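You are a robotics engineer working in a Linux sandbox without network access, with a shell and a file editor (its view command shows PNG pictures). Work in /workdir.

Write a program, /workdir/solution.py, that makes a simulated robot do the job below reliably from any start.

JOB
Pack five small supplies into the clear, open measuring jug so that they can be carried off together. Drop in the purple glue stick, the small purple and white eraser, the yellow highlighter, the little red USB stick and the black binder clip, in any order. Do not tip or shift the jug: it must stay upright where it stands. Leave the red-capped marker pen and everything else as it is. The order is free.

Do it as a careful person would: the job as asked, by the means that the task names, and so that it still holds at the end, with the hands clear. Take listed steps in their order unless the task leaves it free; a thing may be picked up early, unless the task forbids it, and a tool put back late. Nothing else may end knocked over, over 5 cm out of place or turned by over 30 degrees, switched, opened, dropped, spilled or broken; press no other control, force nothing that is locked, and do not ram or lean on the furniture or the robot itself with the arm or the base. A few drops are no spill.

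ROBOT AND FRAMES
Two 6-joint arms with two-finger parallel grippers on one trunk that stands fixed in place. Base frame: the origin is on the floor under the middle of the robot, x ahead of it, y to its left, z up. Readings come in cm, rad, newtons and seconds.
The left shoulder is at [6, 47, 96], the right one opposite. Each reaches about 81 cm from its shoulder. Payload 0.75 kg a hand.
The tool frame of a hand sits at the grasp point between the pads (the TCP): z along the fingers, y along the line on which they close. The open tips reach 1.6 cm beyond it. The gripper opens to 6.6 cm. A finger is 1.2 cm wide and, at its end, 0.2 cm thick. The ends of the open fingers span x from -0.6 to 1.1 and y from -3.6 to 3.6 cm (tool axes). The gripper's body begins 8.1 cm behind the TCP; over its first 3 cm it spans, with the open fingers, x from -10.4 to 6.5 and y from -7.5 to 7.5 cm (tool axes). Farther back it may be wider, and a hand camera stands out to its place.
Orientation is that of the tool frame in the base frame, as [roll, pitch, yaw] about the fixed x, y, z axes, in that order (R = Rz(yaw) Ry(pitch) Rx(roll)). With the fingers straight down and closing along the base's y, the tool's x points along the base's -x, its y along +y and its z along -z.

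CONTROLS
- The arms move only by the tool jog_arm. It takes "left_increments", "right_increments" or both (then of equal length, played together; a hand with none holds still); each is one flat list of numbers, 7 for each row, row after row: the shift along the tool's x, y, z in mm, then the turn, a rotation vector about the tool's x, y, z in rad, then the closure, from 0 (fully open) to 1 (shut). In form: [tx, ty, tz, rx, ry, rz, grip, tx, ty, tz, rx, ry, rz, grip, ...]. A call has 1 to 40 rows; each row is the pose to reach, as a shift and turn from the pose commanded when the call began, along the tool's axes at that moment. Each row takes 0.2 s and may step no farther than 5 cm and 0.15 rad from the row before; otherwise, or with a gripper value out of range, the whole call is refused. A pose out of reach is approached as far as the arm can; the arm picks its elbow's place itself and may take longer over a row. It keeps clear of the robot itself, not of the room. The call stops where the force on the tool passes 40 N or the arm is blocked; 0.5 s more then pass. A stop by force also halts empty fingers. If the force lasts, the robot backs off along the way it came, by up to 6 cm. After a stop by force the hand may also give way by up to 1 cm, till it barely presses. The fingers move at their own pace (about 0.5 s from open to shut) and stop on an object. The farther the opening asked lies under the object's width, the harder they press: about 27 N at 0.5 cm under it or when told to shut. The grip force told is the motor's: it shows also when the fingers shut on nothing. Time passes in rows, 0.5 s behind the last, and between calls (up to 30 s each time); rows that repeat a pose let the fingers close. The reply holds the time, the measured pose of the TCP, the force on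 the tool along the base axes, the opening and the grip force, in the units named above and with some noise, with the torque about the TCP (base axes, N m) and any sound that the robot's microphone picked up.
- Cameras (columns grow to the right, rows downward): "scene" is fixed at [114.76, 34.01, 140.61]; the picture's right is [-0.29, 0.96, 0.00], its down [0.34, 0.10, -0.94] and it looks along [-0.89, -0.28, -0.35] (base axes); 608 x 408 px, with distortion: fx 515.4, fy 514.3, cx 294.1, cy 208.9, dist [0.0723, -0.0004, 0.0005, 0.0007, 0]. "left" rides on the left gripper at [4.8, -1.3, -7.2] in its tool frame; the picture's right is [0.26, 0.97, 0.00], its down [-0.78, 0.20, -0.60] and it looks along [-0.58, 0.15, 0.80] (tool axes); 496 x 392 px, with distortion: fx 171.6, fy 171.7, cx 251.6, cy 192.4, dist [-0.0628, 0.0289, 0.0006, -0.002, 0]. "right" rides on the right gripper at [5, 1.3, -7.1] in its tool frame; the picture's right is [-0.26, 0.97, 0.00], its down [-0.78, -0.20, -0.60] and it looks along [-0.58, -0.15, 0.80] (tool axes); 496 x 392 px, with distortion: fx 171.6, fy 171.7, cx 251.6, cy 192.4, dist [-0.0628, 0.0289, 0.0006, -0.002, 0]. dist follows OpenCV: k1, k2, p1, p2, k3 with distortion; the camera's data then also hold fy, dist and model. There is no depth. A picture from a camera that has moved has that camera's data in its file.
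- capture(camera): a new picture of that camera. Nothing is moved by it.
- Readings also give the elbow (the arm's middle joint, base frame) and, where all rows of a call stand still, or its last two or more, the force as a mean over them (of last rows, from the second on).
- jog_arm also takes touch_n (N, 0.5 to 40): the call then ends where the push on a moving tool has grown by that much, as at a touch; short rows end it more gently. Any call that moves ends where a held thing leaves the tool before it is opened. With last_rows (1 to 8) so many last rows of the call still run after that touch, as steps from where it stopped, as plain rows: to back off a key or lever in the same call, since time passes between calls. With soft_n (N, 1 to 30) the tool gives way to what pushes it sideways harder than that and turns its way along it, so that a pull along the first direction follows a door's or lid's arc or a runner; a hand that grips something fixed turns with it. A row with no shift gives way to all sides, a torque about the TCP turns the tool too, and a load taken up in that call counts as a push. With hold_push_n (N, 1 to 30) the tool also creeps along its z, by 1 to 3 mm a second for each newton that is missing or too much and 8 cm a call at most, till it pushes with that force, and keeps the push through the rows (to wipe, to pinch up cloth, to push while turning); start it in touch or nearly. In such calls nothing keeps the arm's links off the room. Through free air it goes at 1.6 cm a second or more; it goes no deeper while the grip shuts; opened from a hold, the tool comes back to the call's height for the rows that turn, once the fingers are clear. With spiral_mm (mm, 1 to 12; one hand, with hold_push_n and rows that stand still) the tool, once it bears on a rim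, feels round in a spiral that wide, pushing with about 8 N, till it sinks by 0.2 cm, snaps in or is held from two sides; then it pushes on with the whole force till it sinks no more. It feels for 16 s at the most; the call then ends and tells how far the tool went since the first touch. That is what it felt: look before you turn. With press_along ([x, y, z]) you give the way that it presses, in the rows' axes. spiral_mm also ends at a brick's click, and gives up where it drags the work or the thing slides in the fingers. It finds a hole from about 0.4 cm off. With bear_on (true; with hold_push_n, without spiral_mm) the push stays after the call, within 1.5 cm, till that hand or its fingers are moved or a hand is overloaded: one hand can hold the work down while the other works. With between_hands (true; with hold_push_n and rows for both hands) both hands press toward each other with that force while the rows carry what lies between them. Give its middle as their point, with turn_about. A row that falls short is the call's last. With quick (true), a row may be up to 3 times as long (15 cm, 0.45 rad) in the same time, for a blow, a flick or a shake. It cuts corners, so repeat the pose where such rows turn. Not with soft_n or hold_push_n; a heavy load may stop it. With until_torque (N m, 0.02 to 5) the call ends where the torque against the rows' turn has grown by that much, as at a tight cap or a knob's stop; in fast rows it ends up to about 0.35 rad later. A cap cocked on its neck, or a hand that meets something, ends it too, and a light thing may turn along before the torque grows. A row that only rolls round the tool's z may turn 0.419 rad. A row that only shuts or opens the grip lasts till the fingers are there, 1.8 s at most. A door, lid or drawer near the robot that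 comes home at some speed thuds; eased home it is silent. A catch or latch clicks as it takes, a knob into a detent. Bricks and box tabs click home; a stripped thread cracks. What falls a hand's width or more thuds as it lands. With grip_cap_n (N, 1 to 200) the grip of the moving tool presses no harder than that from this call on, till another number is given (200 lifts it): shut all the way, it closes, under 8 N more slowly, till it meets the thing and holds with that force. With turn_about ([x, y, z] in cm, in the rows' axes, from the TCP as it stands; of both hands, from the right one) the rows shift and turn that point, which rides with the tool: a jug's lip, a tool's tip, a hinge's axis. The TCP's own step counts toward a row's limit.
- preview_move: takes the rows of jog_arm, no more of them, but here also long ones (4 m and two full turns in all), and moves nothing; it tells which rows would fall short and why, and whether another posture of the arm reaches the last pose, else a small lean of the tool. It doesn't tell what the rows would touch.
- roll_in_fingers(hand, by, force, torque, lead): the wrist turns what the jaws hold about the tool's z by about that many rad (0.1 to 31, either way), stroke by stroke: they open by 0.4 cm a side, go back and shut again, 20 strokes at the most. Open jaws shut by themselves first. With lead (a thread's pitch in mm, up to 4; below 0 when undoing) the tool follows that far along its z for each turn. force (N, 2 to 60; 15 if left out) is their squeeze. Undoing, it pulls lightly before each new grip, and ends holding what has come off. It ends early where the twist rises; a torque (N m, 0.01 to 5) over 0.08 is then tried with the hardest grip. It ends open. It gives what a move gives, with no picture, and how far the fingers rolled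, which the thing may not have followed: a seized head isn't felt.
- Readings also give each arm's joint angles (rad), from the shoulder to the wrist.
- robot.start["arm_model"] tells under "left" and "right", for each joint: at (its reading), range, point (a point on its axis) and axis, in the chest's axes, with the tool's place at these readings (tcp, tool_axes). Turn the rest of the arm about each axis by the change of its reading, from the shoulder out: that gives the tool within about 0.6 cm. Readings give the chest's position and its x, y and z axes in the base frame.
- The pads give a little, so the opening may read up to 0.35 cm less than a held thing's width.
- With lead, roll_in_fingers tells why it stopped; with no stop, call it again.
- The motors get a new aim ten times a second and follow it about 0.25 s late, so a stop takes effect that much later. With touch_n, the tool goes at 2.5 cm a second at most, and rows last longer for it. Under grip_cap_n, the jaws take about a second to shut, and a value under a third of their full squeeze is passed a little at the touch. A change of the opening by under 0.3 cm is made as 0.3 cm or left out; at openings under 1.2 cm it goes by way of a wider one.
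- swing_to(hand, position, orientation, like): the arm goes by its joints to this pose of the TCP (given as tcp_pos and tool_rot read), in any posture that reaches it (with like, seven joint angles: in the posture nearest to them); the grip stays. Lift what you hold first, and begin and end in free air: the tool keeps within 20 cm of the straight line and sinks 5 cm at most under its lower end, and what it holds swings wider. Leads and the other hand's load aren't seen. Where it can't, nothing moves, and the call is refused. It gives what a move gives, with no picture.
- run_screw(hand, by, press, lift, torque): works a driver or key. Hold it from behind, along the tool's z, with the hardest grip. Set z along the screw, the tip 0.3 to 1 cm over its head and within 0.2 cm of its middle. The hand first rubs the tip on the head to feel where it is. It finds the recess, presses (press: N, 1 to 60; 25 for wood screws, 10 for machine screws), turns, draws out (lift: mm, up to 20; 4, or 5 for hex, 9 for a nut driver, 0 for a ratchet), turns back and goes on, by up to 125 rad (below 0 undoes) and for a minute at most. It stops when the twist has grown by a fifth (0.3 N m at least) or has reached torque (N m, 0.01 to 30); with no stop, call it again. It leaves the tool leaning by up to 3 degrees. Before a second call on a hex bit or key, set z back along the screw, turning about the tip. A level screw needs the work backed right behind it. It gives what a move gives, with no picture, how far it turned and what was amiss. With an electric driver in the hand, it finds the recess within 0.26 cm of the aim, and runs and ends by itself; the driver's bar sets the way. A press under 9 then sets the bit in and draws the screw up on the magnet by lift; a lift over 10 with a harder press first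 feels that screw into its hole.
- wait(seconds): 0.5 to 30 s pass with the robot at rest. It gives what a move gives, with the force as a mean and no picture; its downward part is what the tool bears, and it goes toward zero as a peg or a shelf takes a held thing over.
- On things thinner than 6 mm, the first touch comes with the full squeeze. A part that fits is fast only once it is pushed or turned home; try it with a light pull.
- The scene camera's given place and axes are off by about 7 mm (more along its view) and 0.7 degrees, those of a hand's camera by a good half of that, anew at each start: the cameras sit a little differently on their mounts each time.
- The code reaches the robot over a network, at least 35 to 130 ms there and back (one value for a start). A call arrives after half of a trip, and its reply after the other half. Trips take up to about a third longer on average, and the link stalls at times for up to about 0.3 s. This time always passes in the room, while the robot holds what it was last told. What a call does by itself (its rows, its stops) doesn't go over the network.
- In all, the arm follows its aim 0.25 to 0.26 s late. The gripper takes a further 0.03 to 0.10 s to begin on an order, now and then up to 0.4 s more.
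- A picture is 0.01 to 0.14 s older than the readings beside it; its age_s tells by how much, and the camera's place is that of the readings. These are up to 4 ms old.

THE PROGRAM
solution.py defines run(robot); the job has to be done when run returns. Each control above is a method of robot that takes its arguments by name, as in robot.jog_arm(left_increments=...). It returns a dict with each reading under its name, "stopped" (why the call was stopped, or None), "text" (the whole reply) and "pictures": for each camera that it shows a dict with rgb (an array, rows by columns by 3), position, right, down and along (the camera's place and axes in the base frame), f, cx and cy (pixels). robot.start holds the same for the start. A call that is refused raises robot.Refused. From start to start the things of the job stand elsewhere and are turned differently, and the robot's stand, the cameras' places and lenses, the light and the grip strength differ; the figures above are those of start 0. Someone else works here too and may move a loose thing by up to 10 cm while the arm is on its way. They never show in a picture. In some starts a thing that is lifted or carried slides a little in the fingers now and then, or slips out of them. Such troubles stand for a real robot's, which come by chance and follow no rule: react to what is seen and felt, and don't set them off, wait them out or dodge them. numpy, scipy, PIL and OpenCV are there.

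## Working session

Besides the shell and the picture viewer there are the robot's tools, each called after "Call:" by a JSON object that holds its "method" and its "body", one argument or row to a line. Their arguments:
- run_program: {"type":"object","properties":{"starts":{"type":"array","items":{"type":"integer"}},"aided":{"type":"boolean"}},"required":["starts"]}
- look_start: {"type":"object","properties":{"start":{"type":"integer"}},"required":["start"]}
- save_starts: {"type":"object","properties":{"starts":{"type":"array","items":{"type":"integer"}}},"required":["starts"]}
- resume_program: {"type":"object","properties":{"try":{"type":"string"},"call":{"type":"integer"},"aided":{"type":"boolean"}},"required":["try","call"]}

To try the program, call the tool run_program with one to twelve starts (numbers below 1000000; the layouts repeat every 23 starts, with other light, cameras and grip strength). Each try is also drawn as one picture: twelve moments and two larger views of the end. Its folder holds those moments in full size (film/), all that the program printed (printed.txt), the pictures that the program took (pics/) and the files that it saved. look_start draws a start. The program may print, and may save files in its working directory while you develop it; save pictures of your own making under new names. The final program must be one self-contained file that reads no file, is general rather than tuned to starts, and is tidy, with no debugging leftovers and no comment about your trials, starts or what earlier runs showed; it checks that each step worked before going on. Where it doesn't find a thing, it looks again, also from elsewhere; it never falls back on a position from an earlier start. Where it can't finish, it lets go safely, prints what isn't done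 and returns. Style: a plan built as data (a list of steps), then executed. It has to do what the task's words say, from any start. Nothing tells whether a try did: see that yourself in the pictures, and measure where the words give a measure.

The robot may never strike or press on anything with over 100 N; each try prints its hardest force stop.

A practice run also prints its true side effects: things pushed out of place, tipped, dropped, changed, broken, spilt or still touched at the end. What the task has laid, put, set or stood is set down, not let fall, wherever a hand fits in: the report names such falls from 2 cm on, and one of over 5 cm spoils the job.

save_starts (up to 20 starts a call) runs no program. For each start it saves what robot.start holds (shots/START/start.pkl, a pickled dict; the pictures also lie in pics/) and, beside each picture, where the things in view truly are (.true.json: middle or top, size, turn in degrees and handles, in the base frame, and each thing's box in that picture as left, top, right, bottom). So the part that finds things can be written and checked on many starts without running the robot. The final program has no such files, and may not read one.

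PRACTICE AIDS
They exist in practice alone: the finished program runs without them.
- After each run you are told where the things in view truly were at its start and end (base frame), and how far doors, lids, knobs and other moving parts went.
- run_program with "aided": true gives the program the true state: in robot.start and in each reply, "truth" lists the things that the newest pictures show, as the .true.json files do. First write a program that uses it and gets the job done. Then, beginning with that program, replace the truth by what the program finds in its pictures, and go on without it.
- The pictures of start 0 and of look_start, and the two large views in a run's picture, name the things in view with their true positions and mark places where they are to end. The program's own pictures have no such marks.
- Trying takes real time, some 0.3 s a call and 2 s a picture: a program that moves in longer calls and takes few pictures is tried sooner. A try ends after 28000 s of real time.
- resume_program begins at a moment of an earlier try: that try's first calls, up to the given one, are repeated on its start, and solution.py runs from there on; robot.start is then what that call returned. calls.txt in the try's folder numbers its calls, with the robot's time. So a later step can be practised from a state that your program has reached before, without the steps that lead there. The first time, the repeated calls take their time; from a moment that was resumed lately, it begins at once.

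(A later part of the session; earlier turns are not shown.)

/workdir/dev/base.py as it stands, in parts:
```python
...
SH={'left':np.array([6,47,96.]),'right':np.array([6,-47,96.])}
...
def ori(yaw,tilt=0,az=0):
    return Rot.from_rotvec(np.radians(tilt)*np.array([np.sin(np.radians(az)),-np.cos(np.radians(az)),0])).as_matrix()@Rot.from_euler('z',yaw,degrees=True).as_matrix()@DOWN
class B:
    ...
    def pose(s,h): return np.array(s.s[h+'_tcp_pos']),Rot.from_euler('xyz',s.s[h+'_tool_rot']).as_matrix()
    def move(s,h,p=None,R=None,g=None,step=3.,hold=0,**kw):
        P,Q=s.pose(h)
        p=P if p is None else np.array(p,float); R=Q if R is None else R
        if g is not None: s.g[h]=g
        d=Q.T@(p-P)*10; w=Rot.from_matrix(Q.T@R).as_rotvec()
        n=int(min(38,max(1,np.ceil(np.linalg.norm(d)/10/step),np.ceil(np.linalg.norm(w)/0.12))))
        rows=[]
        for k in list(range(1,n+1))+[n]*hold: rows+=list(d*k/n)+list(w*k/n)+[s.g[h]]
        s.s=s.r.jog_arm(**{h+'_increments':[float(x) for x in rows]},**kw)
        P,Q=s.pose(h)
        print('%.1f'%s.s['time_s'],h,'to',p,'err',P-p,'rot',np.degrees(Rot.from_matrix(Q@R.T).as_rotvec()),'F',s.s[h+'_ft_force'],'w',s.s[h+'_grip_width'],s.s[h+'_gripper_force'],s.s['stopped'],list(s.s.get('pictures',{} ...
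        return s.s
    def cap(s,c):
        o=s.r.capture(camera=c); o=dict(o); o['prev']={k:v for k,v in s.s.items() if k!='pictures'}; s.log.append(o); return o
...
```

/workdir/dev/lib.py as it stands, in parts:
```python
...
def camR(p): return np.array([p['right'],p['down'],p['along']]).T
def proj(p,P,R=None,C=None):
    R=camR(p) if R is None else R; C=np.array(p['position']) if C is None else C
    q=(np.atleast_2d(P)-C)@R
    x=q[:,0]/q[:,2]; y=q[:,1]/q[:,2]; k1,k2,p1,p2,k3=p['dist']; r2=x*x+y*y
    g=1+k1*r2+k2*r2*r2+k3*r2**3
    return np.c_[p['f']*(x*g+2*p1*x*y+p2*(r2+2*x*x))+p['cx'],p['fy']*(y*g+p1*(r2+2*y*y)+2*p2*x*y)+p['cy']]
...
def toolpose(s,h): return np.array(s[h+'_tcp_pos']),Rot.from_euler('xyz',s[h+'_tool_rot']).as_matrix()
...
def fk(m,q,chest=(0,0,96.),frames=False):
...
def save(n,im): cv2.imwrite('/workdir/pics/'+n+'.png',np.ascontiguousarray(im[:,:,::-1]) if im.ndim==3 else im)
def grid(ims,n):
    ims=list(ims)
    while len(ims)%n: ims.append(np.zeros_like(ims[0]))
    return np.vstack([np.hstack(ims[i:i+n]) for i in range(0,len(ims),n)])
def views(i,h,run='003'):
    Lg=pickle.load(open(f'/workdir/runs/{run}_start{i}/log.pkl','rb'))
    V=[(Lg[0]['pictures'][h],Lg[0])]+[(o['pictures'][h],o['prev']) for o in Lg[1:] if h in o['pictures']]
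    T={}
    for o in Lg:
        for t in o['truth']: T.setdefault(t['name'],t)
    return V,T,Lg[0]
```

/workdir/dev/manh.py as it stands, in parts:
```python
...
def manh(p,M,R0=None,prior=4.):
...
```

```bash
cd /workdir/dev; cat > rot2.py <<'E'
from lib import *
import manh as M
mounts=pickle.load(open('mounts.pkl','rb'))
def undist(p):
    K=np.array([[p['f'],0,p['cx']],[0,p['fy'],p['cy']],[0,0,1]])
    mx,my=cv2.initUndistortRectifyMap(K,np.array(p['dist']),None,K,p['rgb'].shape[1::-1],cv2.CV_32FC1)
    q=dict(p); q['rgb']=cv2.remap(p['rgb'],mx,my,cv2.INTER_CUBIC,borderMode=cv2.BORDER_REPLICATE); q['dist']=np.zeros(5); return q
def fmask(p,m,Rm,w,e=.12):
    Mk=np.zeros(p['rgb'].shape[:2],'u1'); Mk[340:]=1
    sec=[(1.6,-.25,.75,0,.15),(-3.4,-2.05,2.2,.45,2.2),(-4.5,-2.45,3.2,.55,2.6),(-5.7,-2.8,3.4,.6,2.9),(-6.6,-2.8,0,.6,2.9)]
    for s in(-1,1):
      for a,b in zip(sec,sec[1:]):
        pts=[[x,s*(w/2+y),z+e] for z,x0,x1,y0,y1 in(a,b) for x in(x0-e,x1+e) for y in(y0-e,y1+e)]
        q=(np.array(pts)-m)@Rm; n=q[:,:2]/np.maximum(q[:,2:],0.3)
        cv2.fillConvexPoly(Mk,cv2.convexHull((n*p['f']+[p['cx'],p['cy']]).astype('i4')),1)
    return Mk
if __name__=='__main__':
  out={}; ims=[]
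  for i in range(12):
    for h in('left','right'):
        V,T,S=views(i,h); m,Rm=mounts[i,h]; m=m+[.25,0,0]; rec=[]
        Q=[(undist(p),s) for p,s in V]; MK=[fmask(p,m,Rm,s[h+'_grip_width']) for p,s in Q]
        W=np.array([M.manh(p,mk)[0] for (p,s),mk in zip(Q,MK)]); w0=np.median(W,0)
        for (p,s),mk in zip(Q,MK):
            w,C,L,k=M.manh(p,mk,Rot.from_rotvec(w0).as_matrix()@camR(p),prior=1.5)
            w=(Rot.from_rotvec(w)*Rot.from_rotvec(w0)).as_rotvec()
            rec.append(dict(w=w,C=C,q=np.array(s[h+'_joint angles']),F=fk(S['arm_model'][h],s[h+'_joint angles'],frames=True),force=s[h+'_ft_force']))
        out[i,h]=rec
        im=Q[6][0]['rgb'].copy(); im[MK[6]>0,2]=120; ims.append(im)
  pickle.dump(out,open('rots.pkl','wb')); save('z',grid([ims[k] for k in(0,1,9,17,18,22)],3))
E
time python3 rot2.py; cat > rot3.py <<'E'
from lib import *
out=pickle.load(open('rots.pkl','rb'))
def feats(r,kind):
    P,R,F=r['F']; A=[]
    if 'j' in kind: A+=[a*2 for p,a in F]
    if 'c' in kind: A+=list(np.eye(3)*3)
    if 't' in kind: A+=list(R.T*1)
    if 'g' in kind: A+=[a*np.cross(P-p,[0,0,-1])@a/20 for p,a in F[1:5]]
    return np.array(A).T
for kind in['c','t','ct','j','jc','jt','jct','jg','jctg']:
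    E=[];Xs=[]
    for key,rec in out.items():
        rec=rec[:13]
        A=[feats(r,kind) for r in rec]; W=[np.linalg.inv(r['C']*57.3**2*2+np.eye(3)*.04) for r in rec]; y=[np.degrees(r['w']) for r in rec]
        for k in list(range(len(rec)))+[-1]:
            H=np.eye(A[0].shape[1])+sum(a.T@w@a for j,(a,w) in enumerate(zip(A,W)) if j!=k); b=sum(a.T@w@v for j,(a,w,v) in enumerate(zip(A,W,y)) if j!=k)
            x=np.linalg.solve(H,b)
            if k>=0: E.append(y[k]-A[k]@x)
        Xs.append(x)
    print(kind,np.sqrt(np.mean(np.square(E),0)),np.median(np.abs(E),0),'mean',np.mean(Xs,0),'sd',np.std(Xs,0))
for key in[(4,'right'),(7,'left')]:
  for r in out[key]: print(np.degrees(r['w']),np.degrees(np.sqrt(np.diag(r['C']))),r['q'],r['force'])
E
python3 rot3.py
```

```text
c [0.72 0.86 0.52] [0.45 0.5  0.22] mean [-0.38 -0.03  0.27] sd [0.71 0.69 0.65]
t [1.77 1.74 0.85] [0.67 0.99 0.29] mean [ 0.63  0.02 -1.07] sd [1.47 1.39 2.08]
ct [0.62 0.77 0.55] [0.32 0.39 0.21] mean [-0.33 -0.04 -0.01  0.03 -0.14 -0.87] sd [0.7  0.63 0.24 0.3  0.27 1.91]
j [0.37 0.41 0.21] [0.2  0.21 0.11] mean [ 0.1   0.02  0.02 -0.08 -0.06  0.22] sd [0.38 0.16 0.16 1.39 0.68 1.11]
jc [0.37 0.42 0.21] [0.17 0.19 0.1 ] mean [ 0.02 -0.   -0.   -0.08 -0.07  0.18 -0.02  0.04  0.08] sd [0.12 0.17 0.17 1.26 0.68 1.04 0.14 0.16 0.17]
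jt [0.33 0.35 0.18] [0.12 0.18 0.08] mean [ 0.13  0.    0.   -0.08  0.01  0.2   0.03 -0.09 -0.17] sd [0.36 0.13 0.13 1.37 0.62 0.88 0.27 0.26 0.42]
jct [0.32 0.35 0.2 ] [0.1  0.17 0.08] mean [ 0.02 -0.04 -0.04 -0.08  0.    0.15 -0.03  0.05  0.07  0.01 -0.08 -0.14] sd [0.12 0.14 0.14 1.26 0.62 0.82 0.11 0.15 0.16 0.27 0.27 0.39]
real	0m14.936s
user	0m15.658s
sys	0m0.560s
Traceback (most recent call last):
  File "/workdir/dev/rot3.py", line 14, in <module>
    A=[feats(r,kind) for r in rec]; W=[np.linalg.inv(r['C']*57.3**2*2+np.eye(3)*.04) for r in rec]; y=[np.degrees(r['w']) for r in rec]
       ~~~~~^^^^^^^^
  File "/workdir/dev/rot3.py", line 9, in feats
    return np.array(A).T
           ~~~~~~~~^^^
ValueError: setting an array element with a sequence. The requested array has an inhomogeneous shape after 1 dimensions. The detected shape was (10,) + inhomogeneous part.
```

View /workdir/pics/z.png

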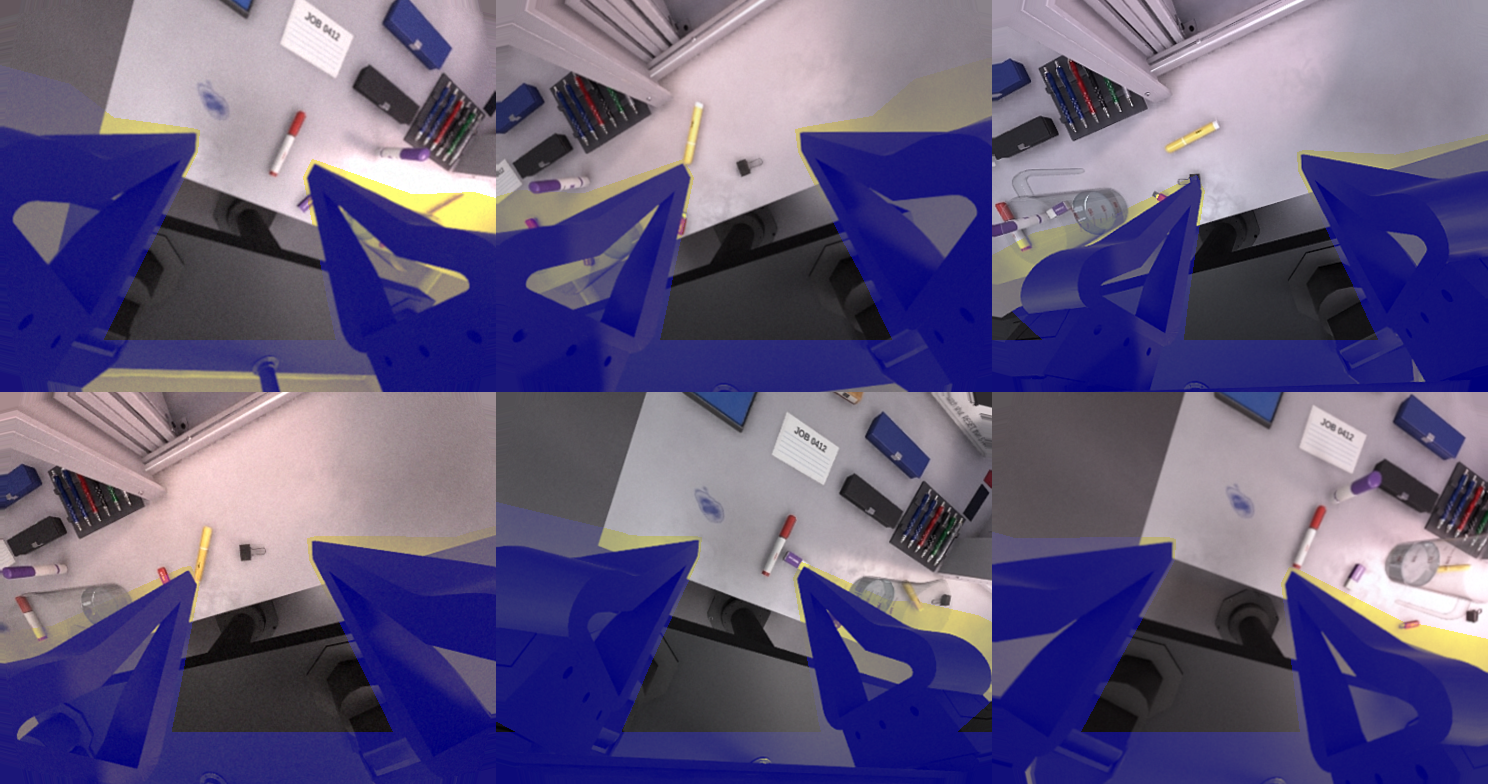

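```bash
cd /workdir/dev; cat > t3.py <<'E'
from lib import *
mounts=pickle.load(open('mounts.pkl','rb')); rots=pickle.load(open('rots.pkl','rb'))
rows={}
for i in range(12):
  for h,ns in (('right',['binder clip','binder clip','binder clip','usb stick','highlighter']),('left',['eraser','glue stick','marker pen'])):
    V,T,_=views(i,h)
    for j,n in enumerate(ns):
        c=np.array(T[n]['centre']); L=[]
        for (p,s),r in zip(V,rots[i,h]):
            P,R=toolpose(s,h); D=Rot.from_rotvec(r['w']).as_matrix(); C=P+D@R@(mounts[i,h][0]+[.25,0,0]); Rc=D@camR(p)
            u=proj(p,c,Rc,C)[0]
            if 40<u[0]<450 and 20<u[1]<135 or 200<u[0]<290 and 20<u[1]<250: L.append((np.linalg.norm(C-c),len(L),p,Rc,C,u))
        L.sort(); _,_,p,Rc,C,u=L[min(len(L)-1,j*2 if n=='binder clip' else 0)]
        g=(np.arange(150)-74.5)/(10 if n in('highlighter','marker pen') else 15); X,Y=np.meshgrid(g,-g); Pn=Rot.from_euler('z',T[n]['yaw'],degrees=True).apply(np.c_[X.ravel(),Y.ravel(),0*X.ravel()])+c
        uu=proj(p,Pn,Rc,C).astype('f4').reshape(150,150,2)
        im=cv2.remap(p['rgb'],uu[...,0],uu[...,1],cv2.INTER_CUBIC)
        if n=='glue stick': im=cv2.resize(cv2.getRectSubPix(p['rgb'],(100,100),tuple(map(float,u))),(150,150))
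        im[74:76,74:76]=(0,255,0)
        rows.setdefault((h,j),[]).append(im)
save('z',np.vstack([np.hstack(r) for r in rows.values()]))
E
python3 t3.py
```

```text
(no output)
```

View /workdir/pics/z.png

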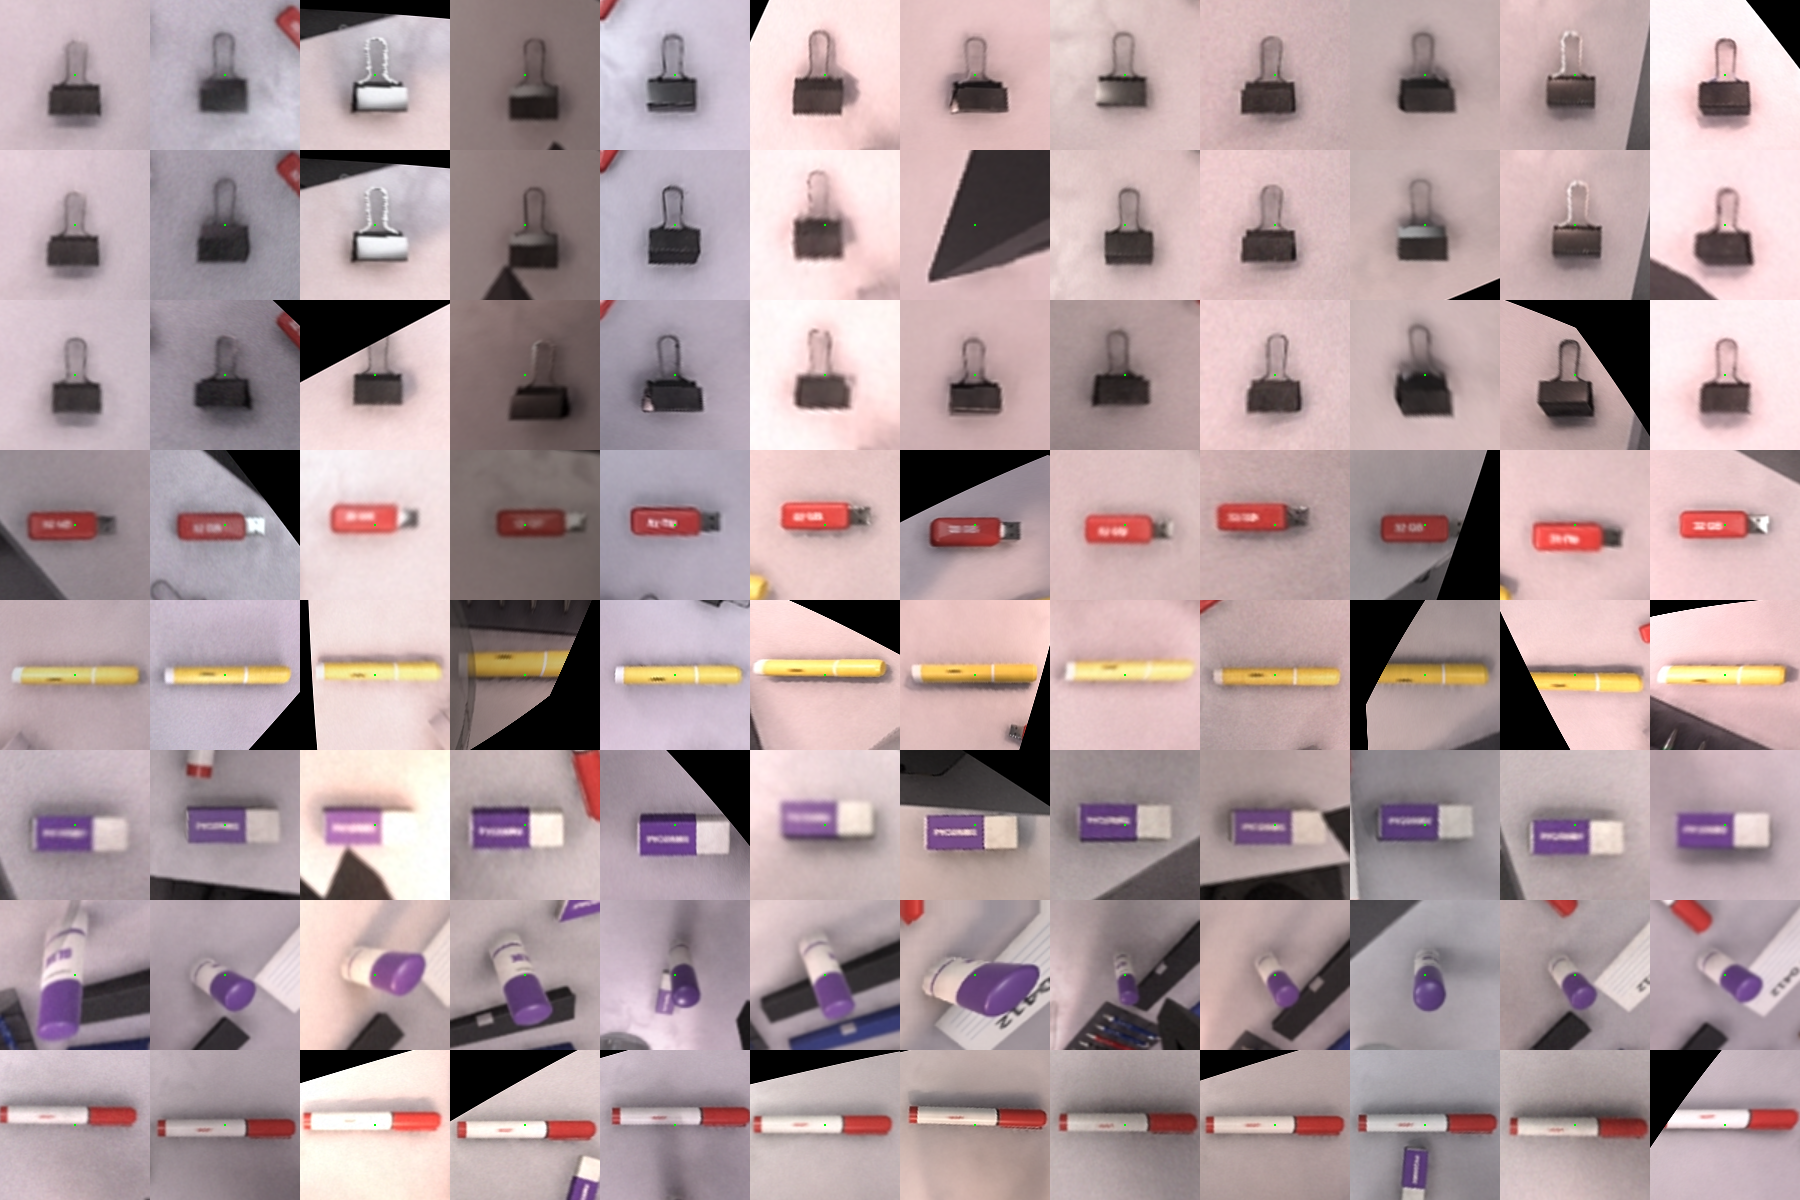

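```bash
cd /workdir; cat dev/base.py > solution.py; sed -i "s/,list(s.s.get('pictures',{})))/,[l for l in s.s['text'].split('\\\\n') if not l.startswith(('left','right','time','chest'))])/; s/'rot',np.degrees(Rot.from_matrix(Q@R.T).as_rotvec()),//; s/,s.s\['stopped'\],/,/" solution.py; cat >> solution.py <<'E'
def run(robot):
    b=B(robot); h='right'
    T={t['name']:t for t in robot.start['truth']}; J=T['measuring jug']
    a=np.radians(J['yaw']); jug=np.array(J['centre'][:2])-1.4*np.array([np.cos(a),np.sin(a)])
    d=jug-SH[h][:2]; az=np.degrees(np.arctan2(d[1],d[0])); u=d/np.linalg.norm(d)
    for n in ['usb stick','binder clip']:
        t=T[n]; c=np.array(t['centre'][:2]); yaw=t['yaw']
        if n=='binder clip': yaw+=90; c-=1.7*np.array([np.cos(np.radians(yaw)),np.sin(np.radians(yaw))])
        yaw=(yaw+60)%180-60
        b.move(h,(*c,104),ori(yaw),g=0.2); b.move(h,(*c,91),ori(yaw)); b.cap(h); b.move(h,(*c,89),ori(yaw)); b.cap(h)
        if n=='usb stick':
            for k in range(12): b.move(h,b.pose(h)[0]-[0,0,.3])
            for k in range(5): b.move(h,b.pose(h)[0]+[0,0,.3])
        else:
            b.move(h,(*c,85.3),step=.25,touch_n=4)
            b.move(h,b.pose(h)[0]+[0,0,.3])
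        b.move(h,g=1); b.cap(h)
        b.move(h,(*c,92)); b.cap(h); b.move(h,(*c,106))
        b.move(h,(*jug,104),ori(az,25,az)); b.move(h,(*jug,104),ori(az,25,az)); b.cap(h)
        b.move(h,(*jug,98),ori(az,25,az)); b.cap('scene')
        b.move(h,g=0.35,hold=2); b.cap(h)
        b.move(h,(*jug,106)); b.move(h,(*(jug-8*u),108),ori(az,15,az)); b.cap(h)
    b.cap('scene')
    b.save()
E
```

```text
(no output)
```

Call:
{"method": "run_program", "body": {
  "starts": [0],
  "aided": true
}}

```text
start 0: the program ran to its end; ended at 58 s after 60 calls; force stops 0; side effects: none; picture: runs/004_start0/film.png
truly, at the start (base frame, cm): glue stick middle [52.4, 4.6, 89.8], turned -77.0 degrees; measuring jug middle [37.0, 2.2, 92.2], turned 82.0 degrees; eraser middle [35.3, 15.9, 85.6], turned -24.0 degrees; highlighter middle [49.6, -26.7, 85.8], turned 139.0 degrees; usb stick middle [33.3, -14.5, 85.4], turned -41.0 degrees; binder clip middle [39.0, -35.0, 85.8], turned 177.0 degrees; marker pen middle [44.0, 27.0, 85.9], turned 0.0 degrees
truly, at the end (base frame, cm): glue stick middle [52.4, 4.6, 89.8], turned -77.0 degrees; measuring jug middle [37.0, 2.2, 92.2], turned 82.0 degrees; eraser middle [35.3, 15.9, 85.6], turned -24.0 degrees; highlighter middle [49.6, -26.7, 85.8], turned 139.0 degrees; binder clip middle [34.7, 2.7, 87.9], turned -27.0 degrees; blank ballpoint pen middle [64.9, -5.4, 86.2], turned -90.0 degrees; pen case lid middle [61.8, 11.0, 86.9], turned to -0.0 degrees (shut 0.0, open 100.0); blank ballpoint pen middle [64.9, -2.4, 86.2], turned -90.0 degrees; blank ballpoint pen middle [64.9, -8.6, 86.2], turned 90.0 degrees; blank ballpoint pen middle [64.9, -11.4, 86.2], turned -90.0 degrees; pen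 tray middle [65.5, -10.0, 85.5], turned -90.0 degrees; pen case middle [62.0, 11.0, 85.8], turned -90.0 degrees; blank ballpoint pen middle [64.9, -14.6, 86.2], turned 90.0 degrees; marker pen middle [44.0, 27.0, 85.9], turned 0.0 degrees; blank ballpoint pen middle [64.9, -17.4, 86.2], turned -90.0 degrees
truly, parts that move: pen case lid turns from 0 (shut) to 100 (open) degrees: -0 at the start, -0 to -0 on the way, -0 at the end; pen case lid turns from 0 (shut) to 100 (open) degrees: -0 at the start, -0 to -0 on the way, -0 at the end; pen case lid turns from 0 (shut) to 100 (open) degrees: -0 at the start, -0 to -0 on the way, -0 at the end
 87.08] err [-0.03 -0.03 -0.3 ] F [-3.5, -2.7, 5.1] w 5.23 0.0 []
18.9 right to [ 33.36 -14.31  87.08] err [-0.08 -0.07 -0.3 ] F [-3.5, -6.1, 1.6] w 5.37 2.0 []
20.0 right to [ 33.28 -14.38  86.78] err [-0.02 -0.03  0.  ] F [-1.6, -2.1, 3.5] w 1.69 27.1 []
21.1 right to [ 33.3 -14.5  92. ] err [-0.39 -0.45 -2.1 ] F [-0.6, 0.6, -9.2] w 1.69 27.5 []
23.1 right to [ 33.3 -14.5 106. ] err [0.14 0.04 0.47] F [-0.9, -2.3, -7.1] w 1.69 27.3 []
26.7 right to [ 36.81   0.81 104.  ] err [-0.45 -0.38  1.57] F [-11.3, -16.4, -6.1] w 1.69 27.2 []
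27.6 right to [ 36.81   0.81 104.  ] err [-0.01  0.04  0.14] F [-11.3, -16.1, -6.0] w 1.69 26.8 []
28.9 right to [36.81  0.81 98.  ] err [0.17 0.36 0.5 ] F [0.9, 1.7, 6.2] w 1.69 26.6 []
30.9 right to [36.98  1.17 98.5 ] err [ 0.03  0.   -0.08] F [2.7, 5.0, 2.7] w 4.29 0.0 []
32.3 right to [ 36.81   0.81 106.  ] err [ 0.04 -0.   -1.82] F [-6.6, -8.3, -7.4] w 4.29 0.1 []
33.5 right to [ 32.47  -5.91 108.  ] err [ 0.41  0.57 -0.17] F [11.8, 18.1, 7.3] w 4.29 0.0 []
36.3 right to [ 39.09 -33.3  104.  ] err [-0.12 -0.26  0.03] F [14.8, 6.1, 2.8] w 5.29 0.0 []
37.9 right to [ 39.09 -33.3   91.  ] err [ 0.04 -0.3   1.36] F [1.6, -0.9, 6.5] w 5.29 0.1 []
39.1 right to [ 39.09 -33.3   89.  ] err [ 0.04 -0.02 -0.03] F [2.5, -0.3, 6.3] w 5.29 0.0 []
42.2 right to [ 39.09 -33.3   85.3 ] err [-0.09 -0.02  1.37] F [-4.0, -3.3, -2.1] w 5.29 0.1 ["stopped in row 11 (right hand): the force on the tool changed by as much as was asked; the commanded pose now lies on the row's line, as far along as the tool got"]
43.0 right to [ 39.   -33.32  86.97] err [-0.18 -0.09 -0.25] F [-8.4, -4.9, -3.2] w 5.29 0.0 []
44.5 right to [ 38.82 -33.41  86.72] err [ 0.01 -0.02  0.02] F [-0.1, -1.6, -0.5] w 3.09 27.2 []
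45.7 right to [ 39.09 -33.3   92.  ] err [-0.22 -0.09 -0.82] F [0.4, -0.1, -8.9] w 3.09 26.9 []
47.5 right to [ 39.09 -33.3  106.  ] err [ 0.02 -0.02 -0.06] F [2.1, 0.9, -8.3] w 3.09 27.3 []
50.7 right to [ 36.81   0.81 104.  ] err [-0.37 -0.09  1.35] F [-9.6, -17.1, -6.7] w 3.09 26.4 []
51.5 right to [ 36.81   0.81 104.  ] err [-0.09  0.15  0.28] F [-5.0, -7.8, 0.0] w 3.09 26.4 []
52.9 right to [36.81  0.81 98.  ] err [0.13 0.17 0.29] F [0.3, 3.2, 4.3] w 3.09 27.5 []
54.7 right to [36.94  0.98 98.29] err [ 0.03 -0.04 -0.18] F [-4.5, -6.7, 1.3] w 4.29 0.0 []
56.0 right to [ 36.81   0.81 106.  ] err [ 0.04 -0.13 -1.1 ] F [-7.3, -12.6, -7.7] w 4.29 0.0 []
57.3 right to [ 32.47  -5.91 108.  ] err [ 0.37  0.52 -0.73] F [11.9, 18.1, 5.9] w 4.29 0.0 []
```

```bash
cd /workdir; head -36 runs/004_start0/printed.txt | cut -c1-260; cd dev; python3 -c "
from lib import *
L=pickle.load(open('../runs/004_start0/log.pkl','rb'))
ims=[]
for o in L[1:]:
    h=list(o['pictures'])[0]; im=o['pictures'][h]['rgb']
    ims.append(cv2.resize(im[200:360,160:380],(330,240),interpolation=cv2.INTER_CUBIC) if h=='scene' else im[:240,80:410])
save('z',grid(ims,5))"
```

```text
1.8 right to [ 33.3 -14.5 104. ] err [ 0.12 -0.25  0.43] F [1.7, 0.9, 6.9] w 5.3 0.1 []
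3.4 right to [ 33.3 -14.5  91. ] err [0.   0.23 0.15] F [2.1, 1.6, 5.8] w 5.3 0.0 []
4.4 right to [ 33.3 -14.5  89. ] err [-0.04  0.05  0.  ] F [0.1, 1.6, 6.0] w 5.3 0.1 []
5.3 right to [ 33.26 -14.45  88.7 ] err [-0.02  0.02  0.01] F [1.6, 2.0, 6.3] w 5.3 0.1 []
6.2 right to [ 33.24 -14.43  88.41] err [-0.01 -0.07 -0.01] F [2.6, 1.9, 6.4] w 5.3 0.1 []
7.0 right to [ 33.23 -14.5   88.1 ] err [ 0.01  0.05 -0.01] F [1.6, 0.8, 5.4] w 5.3 0.1 []
7.8 right to [ 33.24 -14.45  87.79] err [ 0.04  0.08 -0.02] F [2.3, 1.2, 6.4] w 5.3 0.1 []
8.7 right to [ 33.28 -14.37  87.47] err [-0.03 -0.03  0.02] F [2.1, 0.2, 6.8] w 5.3 0.0 []
9.5 right to [ 33.25 -14.4   87.19] err [ 0.03  0.02 -0.03] F [1.5, 1.3, 6.6] w 5.3 0.0 []
10.4 right to [ 33.28 -14.38  86.86] err [-0.02  0.04  0.  ] F [0.4, 0.7, 4.9] w 5.3 0.1 []
11.2 right to [ 33.26 -14.34  86.56] err [ 0.06 -0.02  0.25] F [3.3, 4.4, 13.7] w 5.23 0.1 []
12.0 right to [ 33.32 -14.36  86.51] err [0.03 0.02 0.29] F [2.6, 2.8, 16.9] w 5.16 0.1 []
12.9 right to [ 33.35 -14.34  86.5 ] err [0.01 0.01 0.28] F [1.6, 2.3, 20.4] w 5.13 0.0 []
13.9 right to [ 33.36 -14.33  86.48] err [0.   0.   0.29] F [2.0, 1.2, 25.4] w 5.13 0.0 []
14.8 right to [ 33.36 -14.33  86.47] err [0.09 0.13 0.3 ] F [3.6, 3.4, 30.0] w 5.43 3.1 []
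15.6 right to [ 33.45 -14.2   87.07] err [ 0.   -0.01 -0.29] F [-0.9, -1.6, 23.6] w 5.42 3.0 []
16.4 right to [ 33.45 -14.21  87.08] err [-0.02 -0.02 -0.3 ] F [-0.1, 0.0, 16.9] w 5.36 1.1 []
17.3 right to [ 33.43 -14.23  87.08] err [-0.04 -0.05 -0.3 ] F [-0.4, 0.2, 11.8] w 5.29 0.1 []
18.1 right to [ 33.39 -14.28  87.08] err [-0.03 -0.03 -0.3 ] F [-3.5, -2.7, 5.1] w 5.23 0.0 []
18.9 right to [ 33.36 -14.31  87.08] err [-0.08 -0.07 -0.3 ] F [-3.5, -6.1, 1.6] w 5.37 2.0 []
20.0 right to [ 33.28 -14.38  86.78] err [-0.02 -0.03  0.  ] F [-1.6, -2.1, 3.5] w 1.69 27.1 []
21.1 right to [ 33.3 -14.5  92. ] err [-0.39 -0.45 -2.1 ] F [-0.6, 0.6, -9.2] w 1.69 27.5 []
23.1 right to [ 33.3 -14.5 106. ] err [0.14 0.04 0.47] F [-0.9, -2.3, -7.1] w 1.69 27.3 []
26.7 right to [ 36.81   0.81 104.  ] err [-0.45 -0.38  1.57] F [-11.3, -16.4, -6.1] w 1.69 27.2 []
27.6 right to [ 36.81   0.81 104.  ] err [-0.01  0.04  0.14] F [-11.3, -16.1, -6.0] w 1.69 26.8 []
28.9 right to [36.81  0.81 98.  ] err [0.17 0.36 0.5 ] F [0.9, 1.7, 6.2] w 1.69 26.6 []
30.9 right to [36.98  1.17 98.5 ] err [ 0.03  0.   -0.08] F [2.7, 5.0, 2.7] w 4.29 0.0 []
32.3 right to [ 36.81   0.81 106.  ] err [ 0.04 -0.   -1.82] F [-6.6, -8.3, -7.4] w 4.29 0.1 []
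33.5 right to [ 32.47  -5.91 108.  ] err [ 0.41  0.57 -0.17] F [11.8, 18.1, 7.3] w 4.29 0.0 []
36.3 right to [ 39.09 -33.3  104.  ] err [-0.12 -0.26  0.03] F [14.8, 6.1, 2.8] w 5.29 0.0 []
37.9 right to [ 39.09 -33.3   91.  ] err [ 0.04 -0.3   1.36] F [1.6, -0.9, 6.5] w 5.29 0.1 []
39.1 right to [ 39.09 -33.3   89.  ] err [ 0.04 -0.02 -0.03] F [2.5, -0.3, 6.3] w 5.29 0.0 []
42.2 right to [ 39.09 -33.3   85.3 ] err [-0.09 -0.02  1.37] F [-4.0, -3.3, -2.1] w 5.29 0.1 ["stopped in row 11 (right hand): the force on the tool changed by as much as was asked; the commanded pose now lies on the row's line, as far along as the tool got"]
43.0 right to [ 39.   -33.32  86.97] err [-0.18 -0.09 -0.25] F [-8.4, -4.9, -3.2] w 5.29 0.0 []
44.5 right to [ 38.82 -33.41  86.72] err [ 0.01 -0.02  0.02] F [-0.1, -1.6, -0.5] w 3.09 27.2 []
45.7 right to [ 39.09 -33.3   92.  ] err [-0.22 -0.09 -0.82] F [0.4, -0.1, -8.9] w 3.09 26.9 []
```

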